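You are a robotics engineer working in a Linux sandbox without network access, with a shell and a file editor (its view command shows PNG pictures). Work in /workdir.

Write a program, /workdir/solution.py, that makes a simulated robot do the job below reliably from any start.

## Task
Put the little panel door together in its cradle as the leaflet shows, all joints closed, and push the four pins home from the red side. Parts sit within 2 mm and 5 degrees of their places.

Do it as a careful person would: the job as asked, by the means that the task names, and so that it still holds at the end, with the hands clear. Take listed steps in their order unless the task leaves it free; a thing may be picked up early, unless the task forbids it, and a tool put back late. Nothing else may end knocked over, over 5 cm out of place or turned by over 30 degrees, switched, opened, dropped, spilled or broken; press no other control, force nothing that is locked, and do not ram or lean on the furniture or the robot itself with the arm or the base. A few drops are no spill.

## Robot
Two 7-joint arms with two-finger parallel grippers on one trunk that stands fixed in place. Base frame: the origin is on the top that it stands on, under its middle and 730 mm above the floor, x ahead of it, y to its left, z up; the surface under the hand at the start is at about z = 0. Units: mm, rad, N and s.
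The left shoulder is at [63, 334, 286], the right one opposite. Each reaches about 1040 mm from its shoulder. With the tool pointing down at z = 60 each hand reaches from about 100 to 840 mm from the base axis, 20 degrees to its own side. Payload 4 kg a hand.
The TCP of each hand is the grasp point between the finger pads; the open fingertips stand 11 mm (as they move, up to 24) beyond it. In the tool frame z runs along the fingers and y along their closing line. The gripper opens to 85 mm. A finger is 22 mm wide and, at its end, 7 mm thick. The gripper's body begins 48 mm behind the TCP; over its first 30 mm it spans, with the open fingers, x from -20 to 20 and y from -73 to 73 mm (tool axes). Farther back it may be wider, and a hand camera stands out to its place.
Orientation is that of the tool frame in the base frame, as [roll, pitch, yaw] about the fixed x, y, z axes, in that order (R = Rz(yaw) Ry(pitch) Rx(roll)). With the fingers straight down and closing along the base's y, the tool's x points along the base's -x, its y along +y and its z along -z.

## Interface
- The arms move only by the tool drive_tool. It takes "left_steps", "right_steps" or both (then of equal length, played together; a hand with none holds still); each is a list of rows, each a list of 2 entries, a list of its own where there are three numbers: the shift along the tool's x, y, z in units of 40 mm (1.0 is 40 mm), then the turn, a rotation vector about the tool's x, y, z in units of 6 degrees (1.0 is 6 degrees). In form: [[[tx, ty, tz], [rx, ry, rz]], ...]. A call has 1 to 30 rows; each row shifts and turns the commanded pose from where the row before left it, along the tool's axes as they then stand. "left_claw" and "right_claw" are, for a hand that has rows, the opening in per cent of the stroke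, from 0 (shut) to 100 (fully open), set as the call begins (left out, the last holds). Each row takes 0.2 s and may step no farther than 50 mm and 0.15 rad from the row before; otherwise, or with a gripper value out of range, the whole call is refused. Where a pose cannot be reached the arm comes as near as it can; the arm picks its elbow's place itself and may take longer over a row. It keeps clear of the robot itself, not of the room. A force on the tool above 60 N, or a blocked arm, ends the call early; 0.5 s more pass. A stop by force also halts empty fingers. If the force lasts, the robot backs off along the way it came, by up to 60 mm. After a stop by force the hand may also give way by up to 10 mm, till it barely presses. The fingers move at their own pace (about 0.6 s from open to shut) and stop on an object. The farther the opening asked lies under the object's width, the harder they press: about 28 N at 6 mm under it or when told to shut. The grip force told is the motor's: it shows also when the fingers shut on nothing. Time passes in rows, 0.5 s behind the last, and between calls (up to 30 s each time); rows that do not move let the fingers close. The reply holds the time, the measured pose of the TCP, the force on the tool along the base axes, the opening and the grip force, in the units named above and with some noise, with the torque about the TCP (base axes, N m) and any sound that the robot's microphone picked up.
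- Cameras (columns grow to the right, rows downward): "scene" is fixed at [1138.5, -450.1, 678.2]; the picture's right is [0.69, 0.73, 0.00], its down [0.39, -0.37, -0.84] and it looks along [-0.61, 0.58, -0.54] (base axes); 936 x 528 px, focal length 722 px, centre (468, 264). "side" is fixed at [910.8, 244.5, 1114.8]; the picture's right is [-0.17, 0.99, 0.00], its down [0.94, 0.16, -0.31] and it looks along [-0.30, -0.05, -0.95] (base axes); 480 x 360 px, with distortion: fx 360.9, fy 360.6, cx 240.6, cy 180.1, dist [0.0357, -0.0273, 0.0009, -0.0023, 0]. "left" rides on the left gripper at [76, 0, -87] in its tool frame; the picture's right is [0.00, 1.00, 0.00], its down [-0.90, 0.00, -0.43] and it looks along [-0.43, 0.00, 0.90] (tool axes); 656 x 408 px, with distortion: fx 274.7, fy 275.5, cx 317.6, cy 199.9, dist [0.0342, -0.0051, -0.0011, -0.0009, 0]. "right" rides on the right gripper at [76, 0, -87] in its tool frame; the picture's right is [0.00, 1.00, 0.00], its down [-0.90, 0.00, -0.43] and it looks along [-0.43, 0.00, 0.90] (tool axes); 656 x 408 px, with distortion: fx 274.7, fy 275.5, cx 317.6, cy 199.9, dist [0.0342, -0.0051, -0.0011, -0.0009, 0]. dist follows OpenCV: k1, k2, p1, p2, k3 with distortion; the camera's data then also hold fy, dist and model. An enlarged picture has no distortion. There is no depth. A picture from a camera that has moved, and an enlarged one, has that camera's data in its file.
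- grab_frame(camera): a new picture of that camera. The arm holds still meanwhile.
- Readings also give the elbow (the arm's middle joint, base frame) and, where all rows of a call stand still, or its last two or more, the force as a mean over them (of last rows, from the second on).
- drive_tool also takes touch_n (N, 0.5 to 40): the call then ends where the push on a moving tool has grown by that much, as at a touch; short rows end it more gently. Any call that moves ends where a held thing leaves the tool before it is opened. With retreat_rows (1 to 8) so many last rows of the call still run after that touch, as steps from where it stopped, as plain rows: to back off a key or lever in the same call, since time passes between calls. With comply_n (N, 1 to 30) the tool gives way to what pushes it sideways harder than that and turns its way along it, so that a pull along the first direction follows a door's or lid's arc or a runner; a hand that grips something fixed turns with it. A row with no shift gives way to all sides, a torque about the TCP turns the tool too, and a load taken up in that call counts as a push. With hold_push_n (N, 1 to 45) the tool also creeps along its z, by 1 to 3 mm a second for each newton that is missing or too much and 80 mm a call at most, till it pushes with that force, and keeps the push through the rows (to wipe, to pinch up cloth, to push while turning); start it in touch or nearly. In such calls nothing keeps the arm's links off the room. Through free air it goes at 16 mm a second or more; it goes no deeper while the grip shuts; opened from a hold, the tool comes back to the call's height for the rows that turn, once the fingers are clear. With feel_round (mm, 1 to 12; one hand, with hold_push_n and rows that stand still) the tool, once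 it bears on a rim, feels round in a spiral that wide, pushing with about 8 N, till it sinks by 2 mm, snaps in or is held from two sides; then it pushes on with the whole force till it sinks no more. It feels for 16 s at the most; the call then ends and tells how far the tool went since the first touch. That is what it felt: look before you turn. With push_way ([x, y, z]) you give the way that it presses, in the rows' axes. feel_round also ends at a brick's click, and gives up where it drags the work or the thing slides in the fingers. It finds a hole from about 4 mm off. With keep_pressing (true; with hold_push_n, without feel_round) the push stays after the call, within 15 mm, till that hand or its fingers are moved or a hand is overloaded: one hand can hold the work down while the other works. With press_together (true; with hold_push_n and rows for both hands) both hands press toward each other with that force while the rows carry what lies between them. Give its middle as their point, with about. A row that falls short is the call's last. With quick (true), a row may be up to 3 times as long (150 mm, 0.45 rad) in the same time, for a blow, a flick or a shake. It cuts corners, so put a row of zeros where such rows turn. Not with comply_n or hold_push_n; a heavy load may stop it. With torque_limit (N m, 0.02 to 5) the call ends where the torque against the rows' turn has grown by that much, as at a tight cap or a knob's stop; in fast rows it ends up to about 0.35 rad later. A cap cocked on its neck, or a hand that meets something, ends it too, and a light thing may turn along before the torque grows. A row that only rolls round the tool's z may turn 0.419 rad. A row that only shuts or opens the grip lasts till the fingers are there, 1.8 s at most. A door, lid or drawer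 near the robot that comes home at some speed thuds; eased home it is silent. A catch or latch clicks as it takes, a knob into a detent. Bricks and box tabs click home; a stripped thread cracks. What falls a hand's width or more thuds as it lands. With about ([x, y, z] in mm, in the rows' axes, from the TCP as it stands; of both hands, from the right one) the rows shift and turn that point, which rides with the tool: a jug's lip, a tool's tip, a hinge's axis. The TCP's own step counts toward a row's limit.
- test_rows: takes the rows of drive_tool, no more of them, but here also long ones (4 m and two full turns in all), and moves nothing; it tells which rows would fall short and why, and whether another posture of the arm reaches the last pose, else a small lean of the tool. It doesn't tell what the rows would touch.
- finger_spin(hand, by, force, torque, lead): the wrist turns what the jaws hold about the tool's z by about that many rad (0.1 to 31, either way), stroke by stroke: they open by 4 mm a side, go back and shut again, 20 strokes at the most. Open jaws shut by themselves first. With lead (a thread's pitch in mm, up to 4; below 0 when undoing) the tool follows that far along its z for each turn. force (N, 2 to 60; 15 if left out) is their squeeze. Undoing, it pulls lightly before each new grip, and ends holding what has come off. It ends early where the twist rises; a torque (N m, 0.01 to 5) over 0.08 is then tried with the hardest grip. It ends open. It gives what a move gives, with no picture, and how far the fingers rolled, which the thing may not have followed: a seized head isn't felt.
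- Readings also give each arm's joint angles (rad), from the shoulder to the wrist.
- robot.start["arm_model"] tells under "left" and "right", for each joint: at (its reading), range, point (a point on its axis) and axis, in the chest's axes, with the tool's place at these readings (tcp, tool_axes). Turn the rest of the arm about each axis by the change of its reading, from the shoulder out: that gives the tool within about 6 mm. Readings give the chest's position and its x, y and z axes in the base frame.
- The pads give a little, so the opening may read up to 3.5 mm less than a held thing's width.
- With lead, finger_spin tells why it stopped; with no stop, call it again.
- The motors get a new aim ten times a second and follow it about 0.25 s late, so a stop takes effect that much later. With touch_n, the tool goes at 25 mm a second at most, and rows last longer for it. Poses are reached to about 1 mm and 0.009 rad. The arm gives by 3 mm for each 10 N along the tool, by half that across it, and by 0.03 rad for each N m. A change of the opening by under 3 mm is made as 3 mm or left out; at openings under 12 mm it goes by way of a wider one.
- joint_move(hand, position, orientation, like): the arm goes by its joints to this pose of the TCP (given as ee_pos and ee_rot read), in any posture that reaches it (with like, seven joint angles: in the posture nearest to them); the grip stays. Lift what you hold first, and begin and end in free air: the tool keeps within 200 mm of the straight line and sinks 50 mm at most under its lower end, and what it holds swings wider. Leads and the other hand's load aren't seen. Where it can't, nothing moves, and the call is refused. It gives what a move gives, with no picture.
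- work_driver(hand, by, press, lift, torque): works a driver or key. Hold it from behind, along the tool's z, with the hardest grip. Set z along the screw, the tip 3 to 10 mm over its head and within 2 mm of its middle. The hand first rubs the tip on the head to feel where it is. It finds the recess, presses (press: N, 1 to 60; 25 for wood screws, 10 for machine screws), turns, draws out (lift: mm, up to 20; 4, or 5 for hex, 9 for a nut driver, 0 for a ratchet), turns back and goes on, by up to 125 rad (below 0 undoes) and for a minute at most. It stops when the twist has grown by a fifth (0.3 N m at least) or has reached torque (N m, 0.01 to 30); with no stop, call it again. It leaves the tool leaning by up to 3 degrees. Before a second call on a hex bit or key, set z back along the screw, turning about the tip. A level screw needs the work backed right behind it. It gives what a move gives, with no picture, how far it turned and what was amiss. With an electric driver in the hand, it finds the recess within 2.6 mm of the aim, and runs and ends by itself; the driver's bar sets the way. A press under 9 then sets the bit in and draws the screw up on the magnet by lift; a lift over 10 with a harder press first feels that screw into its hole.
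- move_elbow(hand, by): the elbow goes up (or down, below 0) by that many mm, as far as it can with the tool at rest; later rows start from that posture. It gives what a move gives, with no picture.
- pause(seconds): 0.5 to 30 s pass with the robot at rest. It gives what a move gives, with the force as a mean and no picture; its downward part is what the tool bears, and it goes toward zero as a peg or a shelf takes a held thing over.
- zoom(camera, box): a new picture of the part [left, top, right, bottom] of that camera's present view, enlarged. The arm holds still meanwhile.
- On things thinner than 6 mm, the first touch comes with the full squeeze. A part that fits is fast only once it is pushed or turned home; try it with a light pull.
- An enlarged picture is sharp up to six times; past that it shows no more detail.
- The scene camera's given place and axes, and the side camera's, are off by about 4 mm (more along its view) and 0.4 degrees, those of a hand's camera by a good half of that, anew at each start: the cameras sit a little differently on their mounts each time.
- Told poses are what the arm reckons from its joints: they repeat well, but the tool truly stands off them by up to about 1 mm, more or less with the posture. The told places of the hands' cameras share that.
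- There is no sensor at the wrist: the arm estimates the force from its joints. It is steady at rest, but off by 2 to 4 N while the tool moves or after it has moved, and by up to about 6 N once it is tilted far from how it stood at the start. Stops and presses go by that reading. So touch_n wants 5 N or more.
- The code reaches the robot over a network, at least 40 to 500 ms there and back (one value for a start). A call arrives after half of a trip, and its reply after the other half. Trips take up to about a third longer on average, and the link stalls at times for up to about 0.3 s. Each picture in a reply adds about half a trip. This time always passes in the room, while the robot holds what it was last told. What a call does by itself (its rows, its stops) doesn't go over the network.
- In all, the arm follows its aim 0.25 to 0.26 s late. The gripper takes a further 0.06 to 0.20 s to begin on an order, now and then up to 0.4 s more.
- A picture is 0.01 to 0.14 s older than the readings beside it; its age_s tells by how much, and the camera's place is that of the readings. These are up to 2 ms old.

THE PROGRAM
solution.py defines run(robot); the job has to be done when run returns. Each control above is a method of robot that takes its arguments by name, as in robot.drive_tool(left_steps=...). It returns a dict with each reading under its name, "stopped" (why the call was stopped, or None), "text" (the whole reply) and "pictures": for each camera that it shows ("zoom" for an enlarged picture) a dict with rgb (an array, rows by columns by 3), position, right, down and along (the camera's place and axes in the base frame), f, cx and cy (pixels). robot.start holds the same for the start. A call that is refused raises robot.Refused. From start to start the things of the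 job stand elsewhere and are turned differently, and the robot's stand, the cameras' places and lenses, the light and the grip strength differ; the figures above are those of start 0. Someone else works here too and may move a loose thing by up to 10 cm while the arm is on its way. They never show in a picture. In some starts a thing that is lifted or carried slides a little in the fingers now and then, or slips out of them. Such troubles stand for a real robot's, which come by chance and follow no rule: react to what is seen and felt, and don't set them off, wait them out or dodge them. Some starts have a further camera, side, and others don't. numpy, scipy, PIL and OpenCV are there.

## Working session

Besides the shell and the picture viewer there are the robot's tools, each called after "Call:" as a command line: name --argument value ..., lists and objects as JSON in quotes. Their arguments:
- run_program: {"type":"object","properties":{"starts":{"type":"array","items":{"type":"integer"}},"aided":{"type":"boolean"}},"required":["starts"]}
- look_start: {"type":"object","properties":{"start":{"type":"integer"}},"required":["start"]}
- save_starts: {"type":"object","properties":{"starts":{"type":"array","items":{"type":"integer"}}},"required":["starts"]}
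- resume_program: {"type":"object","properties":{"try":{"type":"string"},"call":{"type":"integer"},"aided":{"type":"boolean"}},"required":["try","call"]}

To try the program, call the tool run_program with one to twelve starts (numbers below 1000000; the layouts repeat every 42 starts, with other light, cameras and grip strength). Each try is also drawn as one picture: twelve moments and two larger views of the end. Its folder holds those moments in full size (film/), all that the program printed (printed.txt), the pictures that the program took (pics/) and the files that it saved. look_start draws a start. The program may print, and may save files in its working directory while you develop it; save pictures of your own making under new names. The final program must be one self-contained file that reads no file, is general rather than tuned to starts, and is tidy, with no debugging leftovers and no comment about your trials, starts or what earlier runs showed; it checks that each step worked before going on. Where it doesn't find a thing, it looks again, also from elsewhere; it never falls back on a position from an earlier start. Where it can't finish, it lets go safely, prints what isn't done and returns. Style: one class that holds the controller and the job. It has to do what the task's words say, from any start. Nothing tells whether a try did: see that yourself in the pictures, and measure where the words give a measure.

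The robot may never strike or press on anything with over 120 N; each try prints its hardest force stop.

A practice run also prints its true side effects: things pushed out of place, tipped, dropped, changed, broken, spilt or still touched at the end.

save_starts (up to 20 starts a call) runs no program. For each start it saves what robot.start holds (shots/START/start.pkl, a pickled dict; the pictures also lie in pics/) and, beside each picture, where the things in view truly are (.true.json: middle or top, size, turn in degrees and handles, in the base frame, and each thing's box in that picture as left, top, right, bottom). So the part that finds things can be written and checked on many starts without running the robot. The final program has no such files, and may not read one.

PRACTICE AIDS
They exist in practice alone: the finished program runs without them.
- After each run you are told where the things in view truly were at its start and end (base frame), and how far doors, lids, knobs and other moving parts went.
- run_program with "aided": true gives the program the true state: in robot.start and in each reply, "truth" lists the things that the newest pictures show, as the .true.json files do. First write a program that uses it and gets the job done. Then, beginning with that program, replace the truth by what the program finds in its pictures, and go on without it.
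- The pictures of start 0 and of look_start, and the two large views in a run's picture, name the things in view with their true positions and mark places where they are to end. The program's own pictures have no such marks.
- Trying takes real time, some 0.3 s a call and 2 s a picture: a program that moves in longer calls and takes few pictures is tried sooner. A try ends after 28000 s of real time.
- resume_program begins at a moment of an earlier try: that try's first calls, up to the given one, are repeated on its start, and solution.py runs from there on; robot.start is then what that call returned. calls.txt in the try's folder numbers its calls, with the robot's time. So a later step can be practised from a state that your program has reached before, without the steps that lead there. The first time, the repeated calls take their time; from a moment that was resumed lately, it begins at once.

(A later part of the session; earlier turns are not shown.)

```bash
cd /workdir && wc -l dev/*.py && cat build.sh && cat dev/a_geom.py dev/b_shapes.py
```

```text
   168 dev/a_geom.py
   285 dev/b_shapes.py
    60 dev/base.py
   242 dev/c_vision.py
   367 dev/d_find.py
    78 dev/d_grasp.py
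    31 dev/e1.py
   216 dev/e_motion.py
   161 dev/f_survey.py
   164 dev/g_plan.py
   353 dev/h_job.py
    11 dev/k.py
    16 dev/ld.py
   119 dev/m.py
    14 dev/m1.py
     8 dev/m2.py
    18 dev/m3.py
    16 dev/m4.py
   182 dev/old_g_job.py
    25 dev/p1.py
    15 dev/sheet.py
    10 dev/t1.py
    40 dev/tri.py
     3 dev/v1.py
     7 dev/v2.py
     8 dev/v3.py
     9 dev/v4.py
    15 dev/v5.py
    18 dev/v6.py
    18 dev/v7.py
    78 dev/y_debug.py
    48 dev/z_collect.py
     4 dev/z_run.py
  2807 total
#!/bin/bash
cd /workdir/dev && cat a_geom.py b_shapes.py c_vision.py d_find.py d_grasp.py e_motion.py f_survey.py g_plan.py h_job.py y_debug.py ${1:-z_run.py} > ../solution.py && cd .. && python3 -c "
import time; t=time.time(); import solution; print('import %.1fs'%(time.time()-t), {k:len(v.G) for k,v in solution.GRASPS.items()})"
"""Assembles the little panel door in its cradle and pins it from the red side.

Lengths are in mm, angles in rad, poses are 4 x 4 matrices in the robot's base frame.
"""
from collections import Counter
from itertools import combinations, product
from types import SimpleNamespace as Record

import cv2
import numpy as np
from scipy.spatial import ConvexHull
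from scipy.spatial.transform import Rotation

X, Y, Z = np.eye(3)
DEG = np.pi / 180
HANDS = ("left", "right")


# ---------------------------------------------------------------- poses

def unit(v):
    v = np.asarray(v, float)
    return v / np.maximum(np.linalg.norm(v, axis=-1, keepdims=True), 1e-12)


def turn(rotvec):
    return Rotation.from_rotvec(rotvec).as_matrix()


def turn_of(R):
    return Rotation.from_matrix(R).as_rotvec()


def pose(R=None, p=(0, 0, 0)):
    R = np.eye(3) if R is None else np.asarray(R, float)
    p = np.asarray(p, float)
    T = np.zeros(np.broadcast_shapes(R.shape[:-2], p.shape[:-1]) + (4, 4))
    T[..., :3, :3], T[..., :3, 3], T[..., 3, 3] = R, p, 1
    return T


def inverse(T):
    R = np.swapaxes(T[..., :3, :3], -1, -2)
    return pose(R, -(R @ T[..., :3, 3:])[..., 0])


def apply(T, points):
    return np.asarray(points, float) @ np.swapaxes(T[..., :3, :3], -1, -2) + (
        T[:3, 3] if T.ndim == 2 else T[..., None, :3, 3])


def trued(T):
    """T with the rounding errors of its rotation taken out."""
    return pose(Rotation.from_matrix(T[:3, :3]).as_matrix(), T[:3, 3])


def shifted(T, v):
    return pose(T[..., :3, :3], T[..., :3, 3] + v)


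def frame(z, y):
    """The rotation with this z axis and with its y axis as near to y as it can be."""
    z = unit(z)
    x = unit(np.cross(y, z))
    return np.stack(np.broadcast_arrays(x, np.cross(z, x), z), -1)


def between(A, B, share):
    """The poses at these shares of the straight way from A to B."""
    share = np.asarray(share, float)[..., None]
    R = A[:3, :3] @ turn(share * turn_of(A[:3, :3].T @ B[:3, :3]))
    return pose(R, A[:3, 3] + share * (B[:3, 3] - A[:3, 3]))


def apart(A, B):
    """The distance and the angle between two poses."""
    return np.linalg.norm(A[:3, 3] - B[:3, 3]), np.linalg.norm(turn_of(A[:3, :3].T @ B[:3, :3]))


def wrap(angle):
    return (angle + np.pi) % (2 * np.pi) - np.pi


def pointing_down(yaw):
    """The tool's orientation with the fingers straight down and the camera looking toward yaw."""
    return axis_turn(Z, yaw) @ np.diag([-1.0, 1, -1])


def among(item, items):
    return any(item is other for other in items)


# ---------------------------------------------------------------- arm kinematics

def axis_turn(axis, angle):
    K = np.cross(np.eye(3), axis)
    angle = np.asarray(angle, float)[..., None, None]
    return np.eye(3) + np.sin(angle) * K + (1 - np.cos(angle)) * (K @ K)


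def arm_from_model(model, chest):
    """The arm's axes with all joints at zero, in the base frame."""
    points, axes = np.array(model["point"], float), unit(model["axis"])
    tool = pose(np.array(model["tool_axes"]).T, model["tcp"])
    for i, angle in enumerate(model["at"]):
        R = axis_turn(axes[i], -angle)
        back = pose(R, points[i] - R @ points[i])
        points[i + 1:], axes[i + 1:], tool = apply(back, points[i + 1:]), axes[i + 1:] @ R.T, back @ tool
    points, axes, tool = apply(chest, points), axes @ chest[:3, :3].T, chest @ tool
    tool[:3, :3] = Rotation.from_matrix(tool[:3, :3]).as_matrix()
    return Record(points=points, axes=axes, tool=tool, limits=np.array(model["range"], float),
                  signs=np.sign(axes[:, 1] + axes[:, 2]), shoulder=np.r_[points[0, :2], points[1, 2]],
                  upper=points[3, 2] - points[1, 2], fore=points[5, 2] - points[3, 2],
                  hand=tool[2, 3] - points[5, 2])


def forward(arm, q):
    """The tool's pose, and a point on each joint's axis with that axis, at joint angles q."""
    q = np.asarray(q, float)
    T = pose(p=np.zeros(q.shape[:-1] + (3,)))
    points, axes = [], []
    for i in range(7):
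        points.append(T[..., :3, :3] @ arm.points[i] + T[..., :3, 3])
        axes.append(T[..., :3, :3] @ arm.axes[i])
        R = axis_turn(arm.axes[i], q[..., i])
        T = T @ pose(R, arm.points[i] - R @ arm.points[i])
    return T @ arm.tool, np.stack(points, -2), np.stack(axes, -2)


def postures(arm, T, swivel):
    """Joint angles that bring the tool about to T, the elbow swung from its highest place by swivel.

    Returns them with the room that is left to the nearest joint limit, below 0 if out of reach.
    """
    swivel = np.asarray(swivel, float)[..., None]
    line = T[..., :3, 3] - arm.hand * T[..., :3, 2] - arm.shoulder
    reach = np.linalg.norm(line, axis=-1, keepdims=True)
    way = line / reach
    lean = np.clip((reach ** 2 + arm.upper ** 2 - arm.fore ** 2) / (2 * reach * arm.upper), -1, 1)
    side = unit(np.cross(Z, way))
    out = np.cos(swivel) * np.cross(way, side) + np.sin(swivel) * side
    upper = lean * way + np.sqrt(1 - lean ** 2) * out
    fore = unit(line - arm.upper * upper)
    heading = np.arctan2(upper[..., 1], upper[..., 0])
    flip = np.where(np.abs(wrap(heading - np.arctan2(way[..., 1], way[..., 0]))) > np.pi / 2, -1, 1)
    a1, a2 = wrap(heading + (flip < 0) * np.pi), flip * np.arccos(np.clip(upper[..., 2], -1, 1))
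    R = axis_turn(Z, a1) @ axis_turn(Y, a2)
    v = (fore[..., None, :] @ R)[..., 0, :]
    a3, a4 = np.arctan2(v[..., 1], v[..., 0]), np.arccos(np.clip(v[..., 2], -1, 1))
    W = np.swapaxes(R @ axis_turn(Z, a3) @ axis_turn(Y, a4), -1, -2) @ T[..., :3, :3] @ arm.tool[:3, :3].T
    flip = np.where(W[..., 0, 2] < -0.5 * np.abs(W[..., 1, 2]), -1, 1)
    a5 = np.arctan2(flip * W[..., 1, 2], flip * W[..., 0, 2])
    a6 = flip * np.arccos(np.clip(W[..., 2, 2], -1, 1))
    a7 = np.arctan2(flip * W[..., 2, 1], -flip * W[..., 2, 0])
    q = np.stack(np.broadcast_arrays(a1, a2, a3, a4, a5, a6, a7), -1) * arm.signs
    room = np.minimum(q - arm.limits[:, 0], arm.limits[:, 1] - q).min(-1)
    return q, np.minimum(room, (arm.upper + arm.fore - reach[..., 0]) / 50)


def track(arm, q, T, rounds=4):
    """The joint angles nearest to q that put the tool at T."""
    q = np.array(q, float)
    for _ in range(rounds):
        now, points, axes = forward(arm, q)
        J = np.r_[np.cross(axes, now[:3, 3] - points).T / 300, axes.T]
        error = np.r_[(T[:3, 3] - now[:3, 3]) / 300, turn_of(T[:3, :3] @ now[:3, :3].T)]
        q += J.T @ np.linalg.solve(J @ J.T + 1e-4 * np.eye(6), error)
    return q


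# ---------------------------------------------------------------- boxes and clearance
# A box is a 4 x 4 pose whose last row holds its half sizes.

def span(v):
    return (-v, v) if np.isscalar(v) else v


def box(x, y, z):
    ends = np.array([span(x), span(y), span(z)], float)
    B = pose(p=ends.mean(1))
    B[3, :3] = np.abs(ends[:, 1] - ends[:, 0]) / 2
    return B


def bar(a, b, across, half_x, half_y):
    """A box from a to b, its y axis toward across."""
    a, b = np.asarray(a, float), np.asarray(b, float)
    B = pose(frame(b - a, across), (a + b) / 2)
    B[..., 3, 0], B[..., 3, 1], B[..., 3, 2] = half_x, half_y, np.linalg.norm(b - a, axis=-1) / 2
    return B


def placed(T, boxes):
    rigid = boxes.copy()
    rigid[..., 3, :3] = 0
    moved = T[..., None, :, :] @ rigid
    moved[..., 3, :3] = boxes[..., 3, :3]
    return moved


def grown(boxes, margin):
    boxes = np.array(boxes)
    boxes[..., 3, :3] += margin
    return boxes


def separation(A, B):
    """The widest gap along a separating axis for pairs of boxes, below 0 where they overlap."""
    a, b = A[:, 3, :3], B[:, 3, :3]
    R = np.swapaxes(A[:, :3, :3], 1, 2) @ B[:, :3, :3]
    t = np.einsum("nij,ni->nj", A[:, :3, :3], B[:, :3, 3] - A[:, :3, 3])
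    S = np.abs(R)
    gap = np.maximum((np.abs(t) - a - np.einsum("nij,nj->ni", S, b)).max(1),
                     (np.abs(np.einsum("nij,ni->nj", R, t)) - b - np.einsum("nij,ni->nj", S, a)).max(1))
    u, v = [1, 2, 0], [2, 0, 1]
    length = np.sqrt(np.maximum(1 - R ** 2, 0))
    cross = (np.abs(t[:, v, None] * R[:, u] - t[:, u, None] * R[:, v]) - a[:, u, None] * S[:, v]
             - a[:, v, None] * S[:, u] - b[:, None, u] * S[:, :, v] - b[:, None, v] * S[:, :, u])
    return np.maximum(gap, np.where(length > 0.05, cross / np.maximum(length, 0.05), -1e9).max((1, 2)))


def clearance(moving, fixed, cap=25.0):
    """For each set of boxes in moving (..., n, 4, 4), its least gap to the fixed boxes, at most cap."""
    flat = moving.reshape(-1, 4, 4)
    gaps = np.full(len(flat), float(cap))
    middles, size = flat[:, :3, 3].copy(), np.linalg.norm(flat[:, 3, :3], axis=1)
    if len(flat):
        low, high = (middles - size[:, None]).min(0), (middles + size[:, None]).max(0)
        fixed = fixed[separation(fixed, np.broadcast_to(box(*zip(low, high)), fixed.shape)) < cap]
    for B in fixed:
        outside = np.maximum(np.abs((middles - B[:3, 3]) @ B[:3, :3]) - B[3, :3], 0)
        near = np.nonzero(np.einsum("nc,nc->n", outside, outside) < (size + np.maximum(gaps, 0.01)) ** 2)[0]
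        if len(near):
            gaps[near] = np.minimum(gaps[near], separation(flat[near], np.broadcast_to(B, (len(near), 4, 4))))
    return gaps.reshape(moving.shape[:-2]).min(-1)


# ---------------------------------------------------------------- the robot's body

def fingertip(opening):
    """How far the fingertips stand beyond the TCP."""
    return np.sqrt(57 ** 2 - (opening / 2 - 6) ** 2) - 33


def finger_boxes(opening):
    w, tip = opening / 2, fingertip(opening)
    boxes = []
    for s in (-1, 1):
        knee = (0, s * (56 + 0.22 * w), -65 - 0.54 * w)
        boxes += [box(11, (s * w, s * (w + 7)), (tip - 38, tip)),
                  box(8, (s * (w + 7), s * (w + 13.5)), (tip - 40, tip - 7)),
                  box(15, (s * (w + 1.5), s * (w + 34)), (tip - 58, tip - 38)),
                  bar((0, s * (w + 7.5), tip - 48), (0, s * 13, -86), Y, 19.5, 6),
                  bar((0, s * (w + 27), tip - 48), knee, Y, 15, 8),
                  bar((0, s * 30, -88), np.array(knee) + (0, s * 6, -4), Y, 15, 9)]
    return np.array(boxes)


HAND_BODY = grown([box(15, 42, (-104, -49)), box(36, 36, (-146, -102)), box((-57, -30), 18, (-121, -83)),
                   box((64, 100), 17, (-118, -83)), box((36, 70), 8, (-129, -104)),
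                   box((36, 80), 42, (-166, -140)), box(41, 41, (-355, -146))], 3)
NO_BOXES = np.zeros((0, 4, 4))
ROOM = np.array([box(3000, 3000, (-200, 0)), box(75, 75, (0, 140)), box((-150, 35), 45, (140, 900)),
                 box((5, 115), (275, 385), (0, 350)), box((5, 115), (-385, -275), (0, 350)),
                 box((-900, -130), 3000, (0, 2000))])


def hand_boxes(opening):
    return np.concatenate([finger_boxes(opening), HAND_BODY])


def link_boxes(arm, q):
    """Boxes round the forearm and the outer half of the upper arm."""
    _, points, axes = forward(arm, q)
    ends = points[..., 2:4, :], points[..., [3, 5], :]
    way = unit(ends[1] - ends[0])
    return bar(ends[0] - 45 * way, ends[1] + 45 * way, axes[..., 3:4, :], 54, 54)


# ---------------------------------------------------------------- the things of the job

def block(x, y, z):
    return np.array(list(product(span(x), span(y), span(z))), float)


def mirrored(points, axis):
    return [points, points * (1 - 2 * axis)]


def circle(centre, radius, normal, corners=10):
    u = np.roll(normal, 1)
    angle = np.arange(corners)[:, None] * 2 * np.pi / corners
    return np.array(centre) + radius * (np.cos(angle) * u + np.sin(angle) * np.cross(normal, u))


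def patch(x, y, z):
    return block(x, y, (z, z))[[0, 2, 6, 4]]


def planes_of(pieces):
    """The face planes of convex pieces, padded to one length."""
    planes = [np.unique(np.round(ConvexHull(points).equations, 6) + 0.0, axis=0) for points in pieces]
    most = max(map(len, planes))
    return np.array([np.r_[p, np.tile([0, 0, 0, -1.0], (most - len(p), 1))] for p in planes])


def inside(planes, points):
    return ((planes[..., :3] @ points.T + planes[..., 3:]).max(1) < 1e-4).any(0)


def edges_of(points, planes):
    on = np.abs(points @ planes[:, :3].T + planes[:, 3]) < 1e-3
    for i, j in zip(*np.nonzero(np.triu(on.T.astype(int) @ on, 1) > 1)):
        ends = points[on[:, i] & on[:, j]]
        along = ends @ np.cross(planes[i, :3], planes[j, :3])
        if np.ptp(along) > 1e-3:
            yield ends[along.argmin()], ends[along.argmax()], planes[i, :3], planes[j, :3]


def face_spots(pieces, planes, count):
    """Points spread evenly over the outer faces, as rows of place, normal and the piece's number."""
    rng = np.random.default_rng(0)
    hulls = [ConvexHull(points) for points in pieces]
    corners = np.concatenate([hull.points[hull.simplices] for hull in hulls])
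    tags = np.concatenate([np.c_[hull.equations[:, :3], np.full(len(hull.simplices), i)]
                           for i, hull in enumerate(hulls)])
    area = np.linalg.norm(np.cross(corners[:, 1] - corners[:, 0], corners[:, 2] - corners[:, 0]), axis=1)
    chosen = rng.choice(len(area), 5 * count, p=area / area.sum())
    points = np.einsum("nk,nkc->nc", rng.dirichlet((1.5, 1.5, 1.5), len(chosen)), corners[chosen])
    free = ~np.any([inside(planes, points + reach * tags[chosen, :3]) for reach in (0.5, 7)], axis=0)
    return np.c_[points, tags[chosen]][free][:count]


def shape(pieces, colours, boxes, marks=(), same=(), step=7.0, smooth=False):
    """A thing's model: convex pieces with their colours, outlines marked on them, and coarse boxes.

    same lists the turns, in half turns, that leave the thing as it was.
    """
    planes = planes_of(pieces)
    edges = [edge for points, own in zip(pieces, planes) for edge in edges_of(points, own)]
    edges += [(a, b, normal, normal) for line, normal in marks for a, b in zip(line, np.roll(line, 1, 0))]
    samples = []
    for a, b, n1, n2 in edges:
        length = np.linalg.norm(b - a)
        count = max(1, round(length / np.clip(length / 5, step / 2, step)))
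        points = a + (np.arange(count)[:, None] + 0.5) / count * (b - a)
        filled = np.ones(count)
        if n1 is not n2:
            u, v = 0.1 * np.linalg.pinv(np.array([n1, n2])).T
            filled = np.sum([inside(planes, points + s * u + t * v) for s, t in product((-1, 1), repeat=2)], 0)
        samples += [np.r_[p, unit(b - a), n1, n2, length / count, f == 1] for p, f in zip(points, filled) if f % 2]
    samples, spots = np.array(samples), face_spots(pieces, planes, 150)
    colours = np.array(colours + colours[-1:] * (len(pieces) - len(colours)))
    corners = np.concatenate(pieces)
    return Record(planes=planes, points=samples[:, :3], along=samples[:, 3:6], span=samples[:, 12],
                  normals=samples[:, 6:12].reshape(-1, 2, 3), convex=samples[:, 13] > 0, smooth=smooth,
                  spots=spots[:, :3], spot_normals=spots[:, 3:6], spot_colours=colours[spots[:, 6].astype(int)],
                  boxes=np.array(boxes), radius=np.linalg.norm(corners, axis=1).max(), corners=corners,
                  same=[pose()] + [pose(turn(np.pi * axis)) for axis in same])


OAK, BEECH, GREY, RED, WALNUT, PAPER, PLAIN = range(7)
BASE_TOP, BOARD_TOP = 40.0, 9.0
MORTISE_PITCH, RAIL_BODY, RAIL_END = 117.0, 59.0, 83.0
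PIN_END, PIN_NECK = 26.0, -2.0


def cradle_shape():
    def fence(sign, top):
        return np.r_[block(85, (sign * 9.35, sign * 23.35), (40, top - 3)),
                     block(85, (sign * 12.3, sign * 23.35), (top, top))]
    stop = np.r_[block((135.6, 149.7), 20, (40, 51)), block((138.6, 149.7), 20, (54, 54))]
    return shape([block(150, 70, (0, 40)), fence(1, 64), fence(-1, 54), *mirrored(stop, X)], [BEECH],
                 [box(150, 70, (0, 40)), box(85, (9.4, 23.4), (40, 64)), box(85, (-23.4, -9.4), (40, 54)),
                  box((135.6, 150), 20, (40, 54)), box((-150, -135.6), 20, (40, 54))],
                 marks=[(patch(130, (-65, -45), 40), Z)], step=10)


def stile_shape():
    pieces = [block(135, 9, (-18, -10)), *mirrored(block(135, (3.05, 9), (-10, 18)), Y),
              *mirrored(block((127, 135), 3.05, (-10, 18)), X), *mirrored(block((10.1, 107), 3.05, (-10, 10.3)), X)]
    holes = [(circle((x * MORTISE_PITCH, 9 * y, 6), 4.1, y * Y), y * Y) for x, y in product((-1, 1), repeat=2)]
    return shape(pieces, [OAK], [box(135, 9, 18)], marks=holes, same=[Z], step=9)


def rail_shape(end):
    tenon = np.r_[block(9.85, 2.8, (RAIL_BODY, RAIL_END - 3)), block(7.5, 1.8, (RAIL_END, RAIL_END))]
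    pieces = [*mirrored(block(18, (3.05, 9), RAIL_BODY), Y), block((-18 if end else -10, 10), 3.05, RAIL_BODY),
              *mirrored(tenon, Z)]
    holes = [(circle((0, 2.8 * y, 71 * z), 4.4, y * Y), y * Y) for y, z in product((-1, 1), repeat=2)]
    return shape(pieces, [OAK], [box(18, 9, RAIL_BODY), box(9.9, 2.8, RAIL_END)], marks=holes if end else (),
                 same=[X] if end else [X, Y, Z], step=7)


def panel_shape():
    pieces = [np.r_[block(47.5, 2.6, 62.5), block(45.6, 1.3, 66.5)],
              np.r_[block(36.5, 2.6, 55.5), block(24.6, 6.9, 43.6)]]
    return shape(pieces, [WALNUT], [box(47.5, 2.6, 66.5), box(31, 7, 50)], same=[X, Y, Z], step=8)


def pin_shape():
    def lathe(*profile):
        return np.concatenate([circle((0, 0, z), r, Z, 20) for z, r in profile])
    head = lathe((PIN_NECK, 7.1), (PIN_NECK + 0.5, 7.55), (PIN_END - 1.2, 7.55), (PIN_END, 6.5))
    shaft = lathe((-PIN_END, 1.9), (-19.5, 3.8), (PIN_NECK, 3.8))
    return shape([head, shaft], [RED, PLAIN], [box(7, 7, (PIN_NECK, PIN_END)), box(3.5, 3.5, (-PIN_END, PIN_NECK))],
                 same=[k / 12 * Z for k in range(1, 24)], step=4, smooth=True)


PANEL_STANDS, PANEL_IN_STAND = ((40, -5, 0), (-40, -100, 0)), pose(p=78.5 * Z)


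def rail_board_shape():
    pieces = [block(125, 155, (0, 9)), block(110, (81, 109), (9, 35))]
    boxes = [box(125, 155, (0, 9)), box(110, (81, 109), (9, 35))]
    for at in PANEL_STANDS:
        pieces += [p + at for p in [block(55, 14, (9, 21)), *mirrored(block((40, 55), 14, (21, 49)), X)]]
        boxes += list(placed(pose(p=at), np.array([box(55, 14, (9, 21)), box((40, 55), 14, (21, 49)),
                                                   box((-55, -40), 14, (21, 49))])))
    slots = [(patch((x - 10.3, x + 10.3), (91.7, 98.3), 35), Z) for x in (-80, 0, 80)]
    return shape(pieces, [GREY, BEECH], boxes, marks=slots, step=12)


def stile_board_shape():
    holes = [(circle((-75, y, 35), 3.8, Z, 8), Z) for y in (-105, -35, 35, 105)]
    return shape([block(125, 155, (0, 9)), block((-88, -62), 125, (9, 35))], [GREY, BEECH],
                 [box(125, 155, (0, 9)), box((-88, -62), 125, (9, 35))], marks=holes, step=12)


def leaflet_shape():
    foot, top = np.array((0, -96, 1)), np.array((0, 55, 263))
    sheet = pose(frame(np.cross(X, top - foot), top - foot), foot)
    cells = [(apply(sheet, patch((x, x + 102), (y, y + 133), 0.5)), sheet[:3, 2])
             for x, y in ((-204, 6), (0, 6), (-102, 139), (102, 139), (102, 6))]
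    return shape([apply(sheet, block(210, (0, 302), 0.5))], [PAPER],
                 [bar(foot, top, Y, 210, 3), box(210, 96, (0, 2)), box(140, (20, 96), (0, 200))], marks=cells, step=16)


SHAPES = {"cradle": cradle_shape(), "stile": stile_shape(), "end rail": rail_shape(True),
          "centre rail": rail_shape(False), "panel": panel_shape(), "pin": pin_shape(),
          "rail board": rail_board_shape(), "stile board": stile_board_shape(), "leaflet": leaflet_shape()}


def thing(kind, T):
    return Record(kind=kind, shape=SHAPES[kind], T=T, out=None)


def family(kind):
    return kind.split()[-1]


def boxes_of(things):
    return np.concatenate([placed(t.T, t.shape.boxes) for t in things] + [NO_BOXES])
```

```bash
cd /workdir && cat dev/c_vision.py dev/d_grasp.py
```

```text
# ---------------------------------------------------------------- pictures

DOUBTFUL = 0.45    # with a smaller share of its outline on edges in the pictures, a thing is not there


def camera_pose(picture):
    axes = np.array([picture["right"], picture["down"], picture["along"]]).T
    return pose(Rotation.from_matrix(axes).as_matrix(), picture["position"])


def view_of(picture, mount_fix, fingers):
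    told = camera_pose(picture)
    return Record(rgb=picture["rgb"], told=told, T=told @ mount_fix, fingers=grown(fingers, 2),
                  f=picture["f"], centre=np.array([picture["cx"], picture["cy"]]) - 0.5, cache={})


def cached(work):
    """Keeps what is worked out from a view's pixels with that view."""
    def once(view, *args):
        if (work, args) not in view.cache:
            view.cache[work, args] = work(view, *args)
        return view.cache[work, args]
    return once


def project(view, points):
    p = apply(inverse(view.T), points)
    depth = np.maximum(p[..., 2], 1.0)
    return view.f * p[..., :2] / depth[..., None] + view.centre, depth


def rays(view, uv):
    return unit(np.concatenate([(uv - view.centre) / view.f, np.ones_like(uv[..., :1])], -1)) @ view.T[:3, :3].T


def in_frame(view, uv, margin=4):
    height, width = view.rgb.shape[:2]
    u, v = uv[..., 0], uv[..., 1]
    return (u > margin) & (v > margin) & (u < width - 1 - margin) & (v < height - 1 - margin)


def pixels(view, uv):
    """Row and column of the pixels nearest to uv."""
    height, width = view.rgb.shape[:2]
    return np.clip(uv[..., 1] + 0.5, 0, height - 1).astype(int), np.clip(uv[..., 0] + 0.5, 0, width - 1).astype(int)


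@cached
def tones(view, blur):
    """Brightness, warmth and yellowness, on a log scale so that shade changes only the first."""
    light = np.log(cv2.GaussianBlur(view.rgb.astype(np.float32), (0, 0), blur) + 10)
    return light @ np.float32([[0.35, 1, -1], [0.5, 0, 2], [0.15, -1, -1]])


def box_planes(boxes):
    normals = np.swapaxes(boxes[:, :3, :3], 1, 2)
    normals = np.concatenate([normals, -normals], 1)
    offsets = -np.einsum("bkc,bc->bk", normals, boxes[:, :3, 3]) - np.tile(boxes[:, 3, :3], 2)
    return np.concatenate([normals, offsets[..., None]], -1)


def blocked(points, eye, planes):
    """Which points have one of the convex pieces between them and the eye."""
    start = planes[..., :3] @ points.T + planes[..., 3:] + 0.05
    rate = (planes[..., :3] @ eye + planes[..., 3] + 0.05)[..., None] - start
    t = -start / np.where(np.abs(rate) < 1e-9, 1e-9, rate)
    enter, leave = np.where(rate < -1e-9, t, 0).max(1), np.where(rate < -1e-9, 1, t).min(1)
    return (np.minimum(leave, 1) > np.maximum(enter, 0) + 5e-4).any(0)


def in_sight(view, part, local, screens, wanted):
    """The numbers of those wanted points of the part that the view shows."""
    eye, world = view.T[:3, 3], apply(part.T, local)
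    keep = np.nonzero(wanted & in_frame(view, project(view, world)[0]))[0]
    keep = keep[~blocked(local[keep], apply(inverse(part.T), eye), part.shape.planes)]
    return keep[~blocked(world[keep], eye, box_planes(np.concatenate([view.fingers, grown(screens, -0.8)])))]


def outline(view, part, screens):
    """The points on the part's edges that the view shows, and how its moves shift them across the edges."""
    form, C = part.shape, view.T
    facing = np.einsum("nkc,nc->nk", form.normals, apply(inverse(part.T), C[:3, 3]) - form.points) > 0
    wanted = facing.any(1)
    if form.smooth:
        wanted &= (facing[:, 0] != facing[:, 1]) | (np.prod(form.normals, axis=1).sum(1) < 0.85)
    keep = in_sight(view, part, form.points, screens, wanted)
    points, along = apply(part.T, form.points[keep]), form.along[keep] @ part.T[:3, :3].T
    uv, depth = project(view, points)
    run = (project(view, points + 0.1 * along)[0] - uv) * 10 * form.span[keep, None]
    across, length = unit(run)[:, ::-1] * (-1, 1), np.linalg.norm(run, axis=1)
    shift = np.c_[across * view.f, -(across * (uv - view.centre)).sum(1)] / depth[:, None] @ C[:3, :3].T
    return Record(view=view, index=keep, points=points, uv=uv, run=run, across=across, scale=view.f / depth,
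                  weight=np.minimum(length / 8, 1.5), shift=shift)


def contrast(line, reach):
    """How strong an edge the picture has at each offset across the outline, up to reach mm off."""
    width = max(reach * np.median(line.scale), 2.5)
    step = max(0.5, width / 20)
    offsets = step * np.arange(-np.ceil(width / step) - 3, np.ceil(width / step) + 4)
    image = tones(line.view, 0.6 * 2 ** max(0, round(np.log2(step * 1.3))))
    grid = (line.uv[:, None, None] + line.across[:, None, None] * offsets[:, None, None]
            + line.run[:, None, None] * np.linspace(-0.4, 0.4, 5)[:, None]).astype(np.float32)
    profile = cv2.remap(image, grid.reshape(len(grid), -1, 2), None, cv2.INTER_LINEAR, borderMode=cv2.BORDER_REPLICATE)
    profile = profile.reshape(len(grid), -1, 5, 3).mean(2)
    return offsets[2:-2], np.linalg.norm((profile[:, 4:] - profile[:, :-4]) * (1, 0.7, 0.7), axis=-1), width


def peaks_of(strength):
    peak = np.zeros(strength.shape)
    peak[:, 1:-1] = (strength[:, 1:-1] > strength[:, :-2]) & (strength[:, 1:-1] >= strength[:, 2:])
    return peak * strength ** 2 / (strength ** 2 + 0.09 ** 2)


def nearest_edges(line, reach):
    """For each point of the outline the offset of the picture's edge in pixels, and how sure that edge is."""
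    offsets, strength, width = contrast(line, reach)
    peaks = peaks_of(strength)
    best = np.clip((peaks * np.exp(-2 * (offsets / width) ** 2)).argmax(1), 1, len(offsets) - 2)
    each = np.arange(len(best))
    before, at, after = (strength[each, best + k] for k in (-1, 0, 1))
    fine = np.clip(0.5 * (before - after) / np.minimum(before - 2 * at + after, -1e-6), -0.5, 0.5)
    return offsets[best] + fine * (offsets[1] - offsets[0]), peaks[each, best], width


def outlines(views, parts, screens):
    """The outlines of parts that move as one, about the middle of the first."""
    lines = [outline(view, part, np.concatenate([screens, boxes_of([p for p in parts if p is not part])]))
             for view, part in product(views, parts)]
    for line in lines:
        line.J = np.c_[line.shift, np.cross(line.points - parts[0].T[:3, 3], line.shift)]
    return [line for line in lines if len(line.uv) > 2]


def nudge(parts, step):
    middle = pose(p=parts[0].T[:3, 3])
    change = nudged(middle, step) @ inverse(middle)
    for part in parts:
        part.T = change @ part.T


def nudged(T, step):
    return pose(turn(step[3:]) @ T[:3, :3], T[:3, 3] + step[:3])


def step_to(A, B):
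    return np.r_[B[:3, 3] - A[:3, 3], turn_of(B[:3, :3] @ A[:3, :3].T)]


def freedom(shift, angle, axes=np.eye(3)):
    """How far a pose may be off, in mm and degrees along the axes: the root of its covariance."""
    return np.kron(np.eye(2), axes) * np.r_[np.ones(3) * shift, np.ones(3) * angle * DEG]


def snap(parts, views, screens, free):
    """Searches the poses that free allows for the one whose outline lies best on the pictures' edges."""
    lines = outlines(views, parts, screens)
    if not lines:
        return
    tables = []
    for line in lines:
        spread = np.linalg.norm(line.J @ free, axis=1) / line.scale
        offsets, strength, _ = contrast(line, 2.5 * np.percentile(spread, 80) + 1)
        tables.append((line, offsets, peaks_of(strength).astype(np.float32)))
    rng, kept = np.random.default_rng(0), np.zeros((1, 6))
    for spread, count in ((1.0, 1500), (0.45, 500), (0.2, 400), (0.1, 300)):
        tried = np.r_[kept, kept[rng.integers(len(kept), size=count)] + spread * rng.normal(size=(count, 6))]
        score = -0.3 * (tried ** 2).sum(1)
        for line, offsets, peaks in tables:
            blur = 0.8 + 3 * spread
            table = np.minimum(cv2.GaussianBlur(peaks, (25, 1), blur) * blur * 2.5, 1)
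            table -= table.mean(1, keepdims=True)
            table[:, [0, -1]] = 0
            at = (tried @ (line.J @ free).T - offsets[0]) / (offsets[1] - offsets[0]) + 0.5
            score += table[np.arange(len(table)), np.clip(at, 0, len(offsets) - 1).astype(int)] @ line.weight
        kept = tried[np.argsort(-score)[:max(4, int(24 * spread))]]
    nudge(parts, free @ kept[0])


def fit(parts, views, screens, free, reaches=(2.5, 1.6, 1.0, 0.7), search=True):
    """Moves the parts as one, as far as free lets them, till their edges lie on those in the pictures.

    Returns the covariance of the pose.
    """
    start, prior = parts[0].T, np.linalg.inv(free @ free.T)
    if search:
        snap(parts, views, screens, free)
    for reach in reaches:
        H, g = prior.copy(), prior @ step_to(parts[0].T, start)
        for line in outlines(views, parts, screens):
            offset, sure, width = nearest_edges(line, reach)
            weight = line.weight * sure / (1 + (3 * offset / width) ** 2) / (1 + (0.25 * line.scale) ** 2)
            H += line.J.T @ (line.J * weight[:, None])
            g += line.J.T @ (weight * offset)
        nudge(parts, np.linalg.solve(H, g))
    return np.linalg.inv(H)


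def calibrate(part, views, screens):
    """Fits a standing thing together with the camera's error on its mount, and returns that error."""
    H = np.diag(np.r_[freedom((5, 5, 0.3), (0.1, 0.1, 3)).diagonal(), freedom(2.5, 0.2).diagonal()] ** -2)
    g = np.zeros(12)
    for view in views:
        seen = thing(part.kind, part.T)
        view.T, R = view.told, view.told[:3, :3]
        fit([seen], [view], screens, freedom((4, 4, 3), (0.3, 0.3, 0.8)))
        spread = fit([seen], [view], screens, freedom(10, 3), search=False) + freedom(0.2, 0.03) ** 2
        lever = np.cross(R.T, (seen.T - view.T)[:3, 3]).T
        J = np.c_[np.eye(6), -np.block([[R, lever], [0 * R, R]])]
        H += J.T @ np.linalg.solve(spread, J)
        g += J.T @ np.linalg.solve(spread, step_to(part.T, seen.T))
    step = np.linalg.solve(H, g)
    part.T = nudged(part.T, step[:6])
    return nudged(pose(), step[6:])


def edge_support(parts, views, screens, within=0.8):
    """The share of the parts' outline that lies on edges in the pictures, and how much outline shows."""
    found = total = 0.0
    for line in outlines(views, parts, screens):
        offset, sure, _ = nearest_edges(line, within)
        found += line.weight @ (sure * np.exp(-0.5 * (offset / np.maximum(within * line.scale, 0.9)) ** 2))
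        total += line.weight.sum()
    return found / max(total, 1e-6), total


def refit(parts, views, screens, freedoms, enough=0.68):
    """Fits the parts with ever more freedom till the pictures bear them out; returns how far they do."""
    best, seen = 0.0, parts
    for free in freedoms:
        tried = [thing(part.kind, part.T) for part in parts]
        fit(tried, views, screens, free)
        share = edge_support(tried, views, screens)[0]
        if share > best + 0.04:
            best, seen = share, tried
        if best > enough:
            break
    for part, other in zip(parts, seen if best > DOUBTFUL else parts):
        part.T = other.T
    return best


# ---------------------------------------------------------------- grasps and places

def grasps_on(closing, width, along, face, tips, enough, toll=0.0):
    """Grasps that close along an axis on a pair of faces, as rows of (pose, width, cost).

    face and tips give the faces' extent and the fingertips' places, along and across; enough is the
    area of pad on the face that makes a full grip.
    """
    axes = np.array([along, np.cross(closing, along)])
    pad = np.array(list(product(np.arange(0.5, 38), np.arange(-10.5, 11))))
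    low, high = np.array([span(face[0]), span(face[1])]).T
    for angle, tip in product(np.arange(24) * 15 * DEG, product(*tips)):
        c, s = np.cos(angle), np.sin(angle)
        touch = tip - pad @ np.array([(c, s), (-s, c)])
        touch = touch[((touch > low) & (touch < high)).all(1)]
        if len(touch) > 0.4 * enough:
            way = (c, s) @ axes
            cost = toll + 4 * max(1 - len(touch) / enough, 0) + abs(touch[:, 0].mean() - (low + high)[0] / 2) / 40
            for sign in (1, -1):
                yield pose(frame(way, sign * closing), tip @ axes - fingertip(width) * way), width, cost


def grasp_table(kind, *sets):
    """The grasps that leave the palm clear of the part, without those that its symmetry repeats."""
    form, rows, seen = SHAPES[kind], [], set()
    for G, width, cost in (row for rows_of_set in sets for row in rows_of_set):
        key = min(tuple(np.round(S @ G + 1e-3, 1).ravel() + 0.0) for S in form.same[::len(form.same) // 12 * 6 or 1])
        if key not in seen:
            seen.add(key)
            rows.append((G, width, cost))
    G, width, cost = map(np.array, zip(*rows))
    free = clearance(placed(G, HAND_BODY), form.boxes) > 3
    return Record(G=G[free], width=width[free], cost=cost[free])


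def rail_grasps(kind):
    places = (-45, -30, -15, 0, 15, 30, 45)
    return grasp_table(kind, grasps_on(X, 36, Z, (RAIL_BODY, 9), (places, (-6, -3, 0, 3, 6)), 270),
                       grasps_on(Y, 18, Z, (RAIL_BODY, 18), (places, (-12, -5, 5, 12)), 400))


GRASPS = {
    "stile": grasp_table("stile", grasps_on(Y, 18, X, (135, 18), ((-60, -25, 0, 25, 60), (-8, -2, 2, 5, 8, -5)), 400),
                         grasps_on(Z, 36, X, (135, 9), ((-60, 0, 60), (-6, -2, 2, 6)), 300)),
    "end rail": rail_grasps("end rail"), "centre rail": rail_grasps("centre rail"),
    "panel": grasp_table("panel", grasps_on(Y, 13.8, X, (24.6, 43.6), ((-10, 0, 10), (-28, -18, 0, 18, 28)), 480)),
    "pin": grasp_table("pin", grasps_on(Y, 15, Z, ((PIN_NECK, PIN_END), 1),
                                        ((2, 6, 10, 14, 18), (-10, -5, -3, -1, 1, 3, 5, 10)), 40),
                       grasps_on(Z, 52, X, (2, 2), ((-5, 0, 5), (-5, 0, 5)), 16, toll=6))}


RESTS_ON = {"stile": (Z, -Z, Y), "end rail": (Y, X, -X), "centre rail": (Y, X), "panel": (), "pin": (Y,)}


def slot(name, kind, p, R=None, out=Z, depth=24.0, force=12.0, beyond=7.0, yields=False):
    """A part's place in the cradle's frame.

    It is entered from depth mm away toward out, and pushed for up to beyond mm past home or up to that
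    force. Where something yields to a miss, the force does not tell of one.
    """
    return Record(name=name, kind=kind, T=pose(R, p), out=out, depth=depth, force=force, beyond=beyond,
                  yields=yields, part=None)


def job_steps():
    """The leaflet's steps, each with the places that it fills."""
    sides = ((-1, "first"), (1, "second"))
    return [[slot("bottom stile", "stile", (0, 0, 58))],
            [slot("centre rail", "centre rail", (0, 0, 135))]
            + [slot(f"{name} end rail", "end rail", (s * MORTISE_PITCH, 0, 135), turn(np.pi * (s > 0) * Z))
               for s, name in sides],
            [slot(f"{name} panel", "panel", (s * MORTISE_PITCH / 2, 0, 134.8), depth=126) for s, name in sides],
            [slot("top stile", "stile", (0, 0, 212), turn(np.pi * X), yields=True)],
            *([slot(f"{name} {level} pin", "pin", (s * MORTISE_PITCH, -9 + PIN_NECK, z), frame(-Y, Z), -Y,
                    force=7, beyond=beyond, yields=True) for s, name in sides]
              for level, z, beyond in (("lower", 64, 2.5), ("upper", 206, 3.5)))]
```

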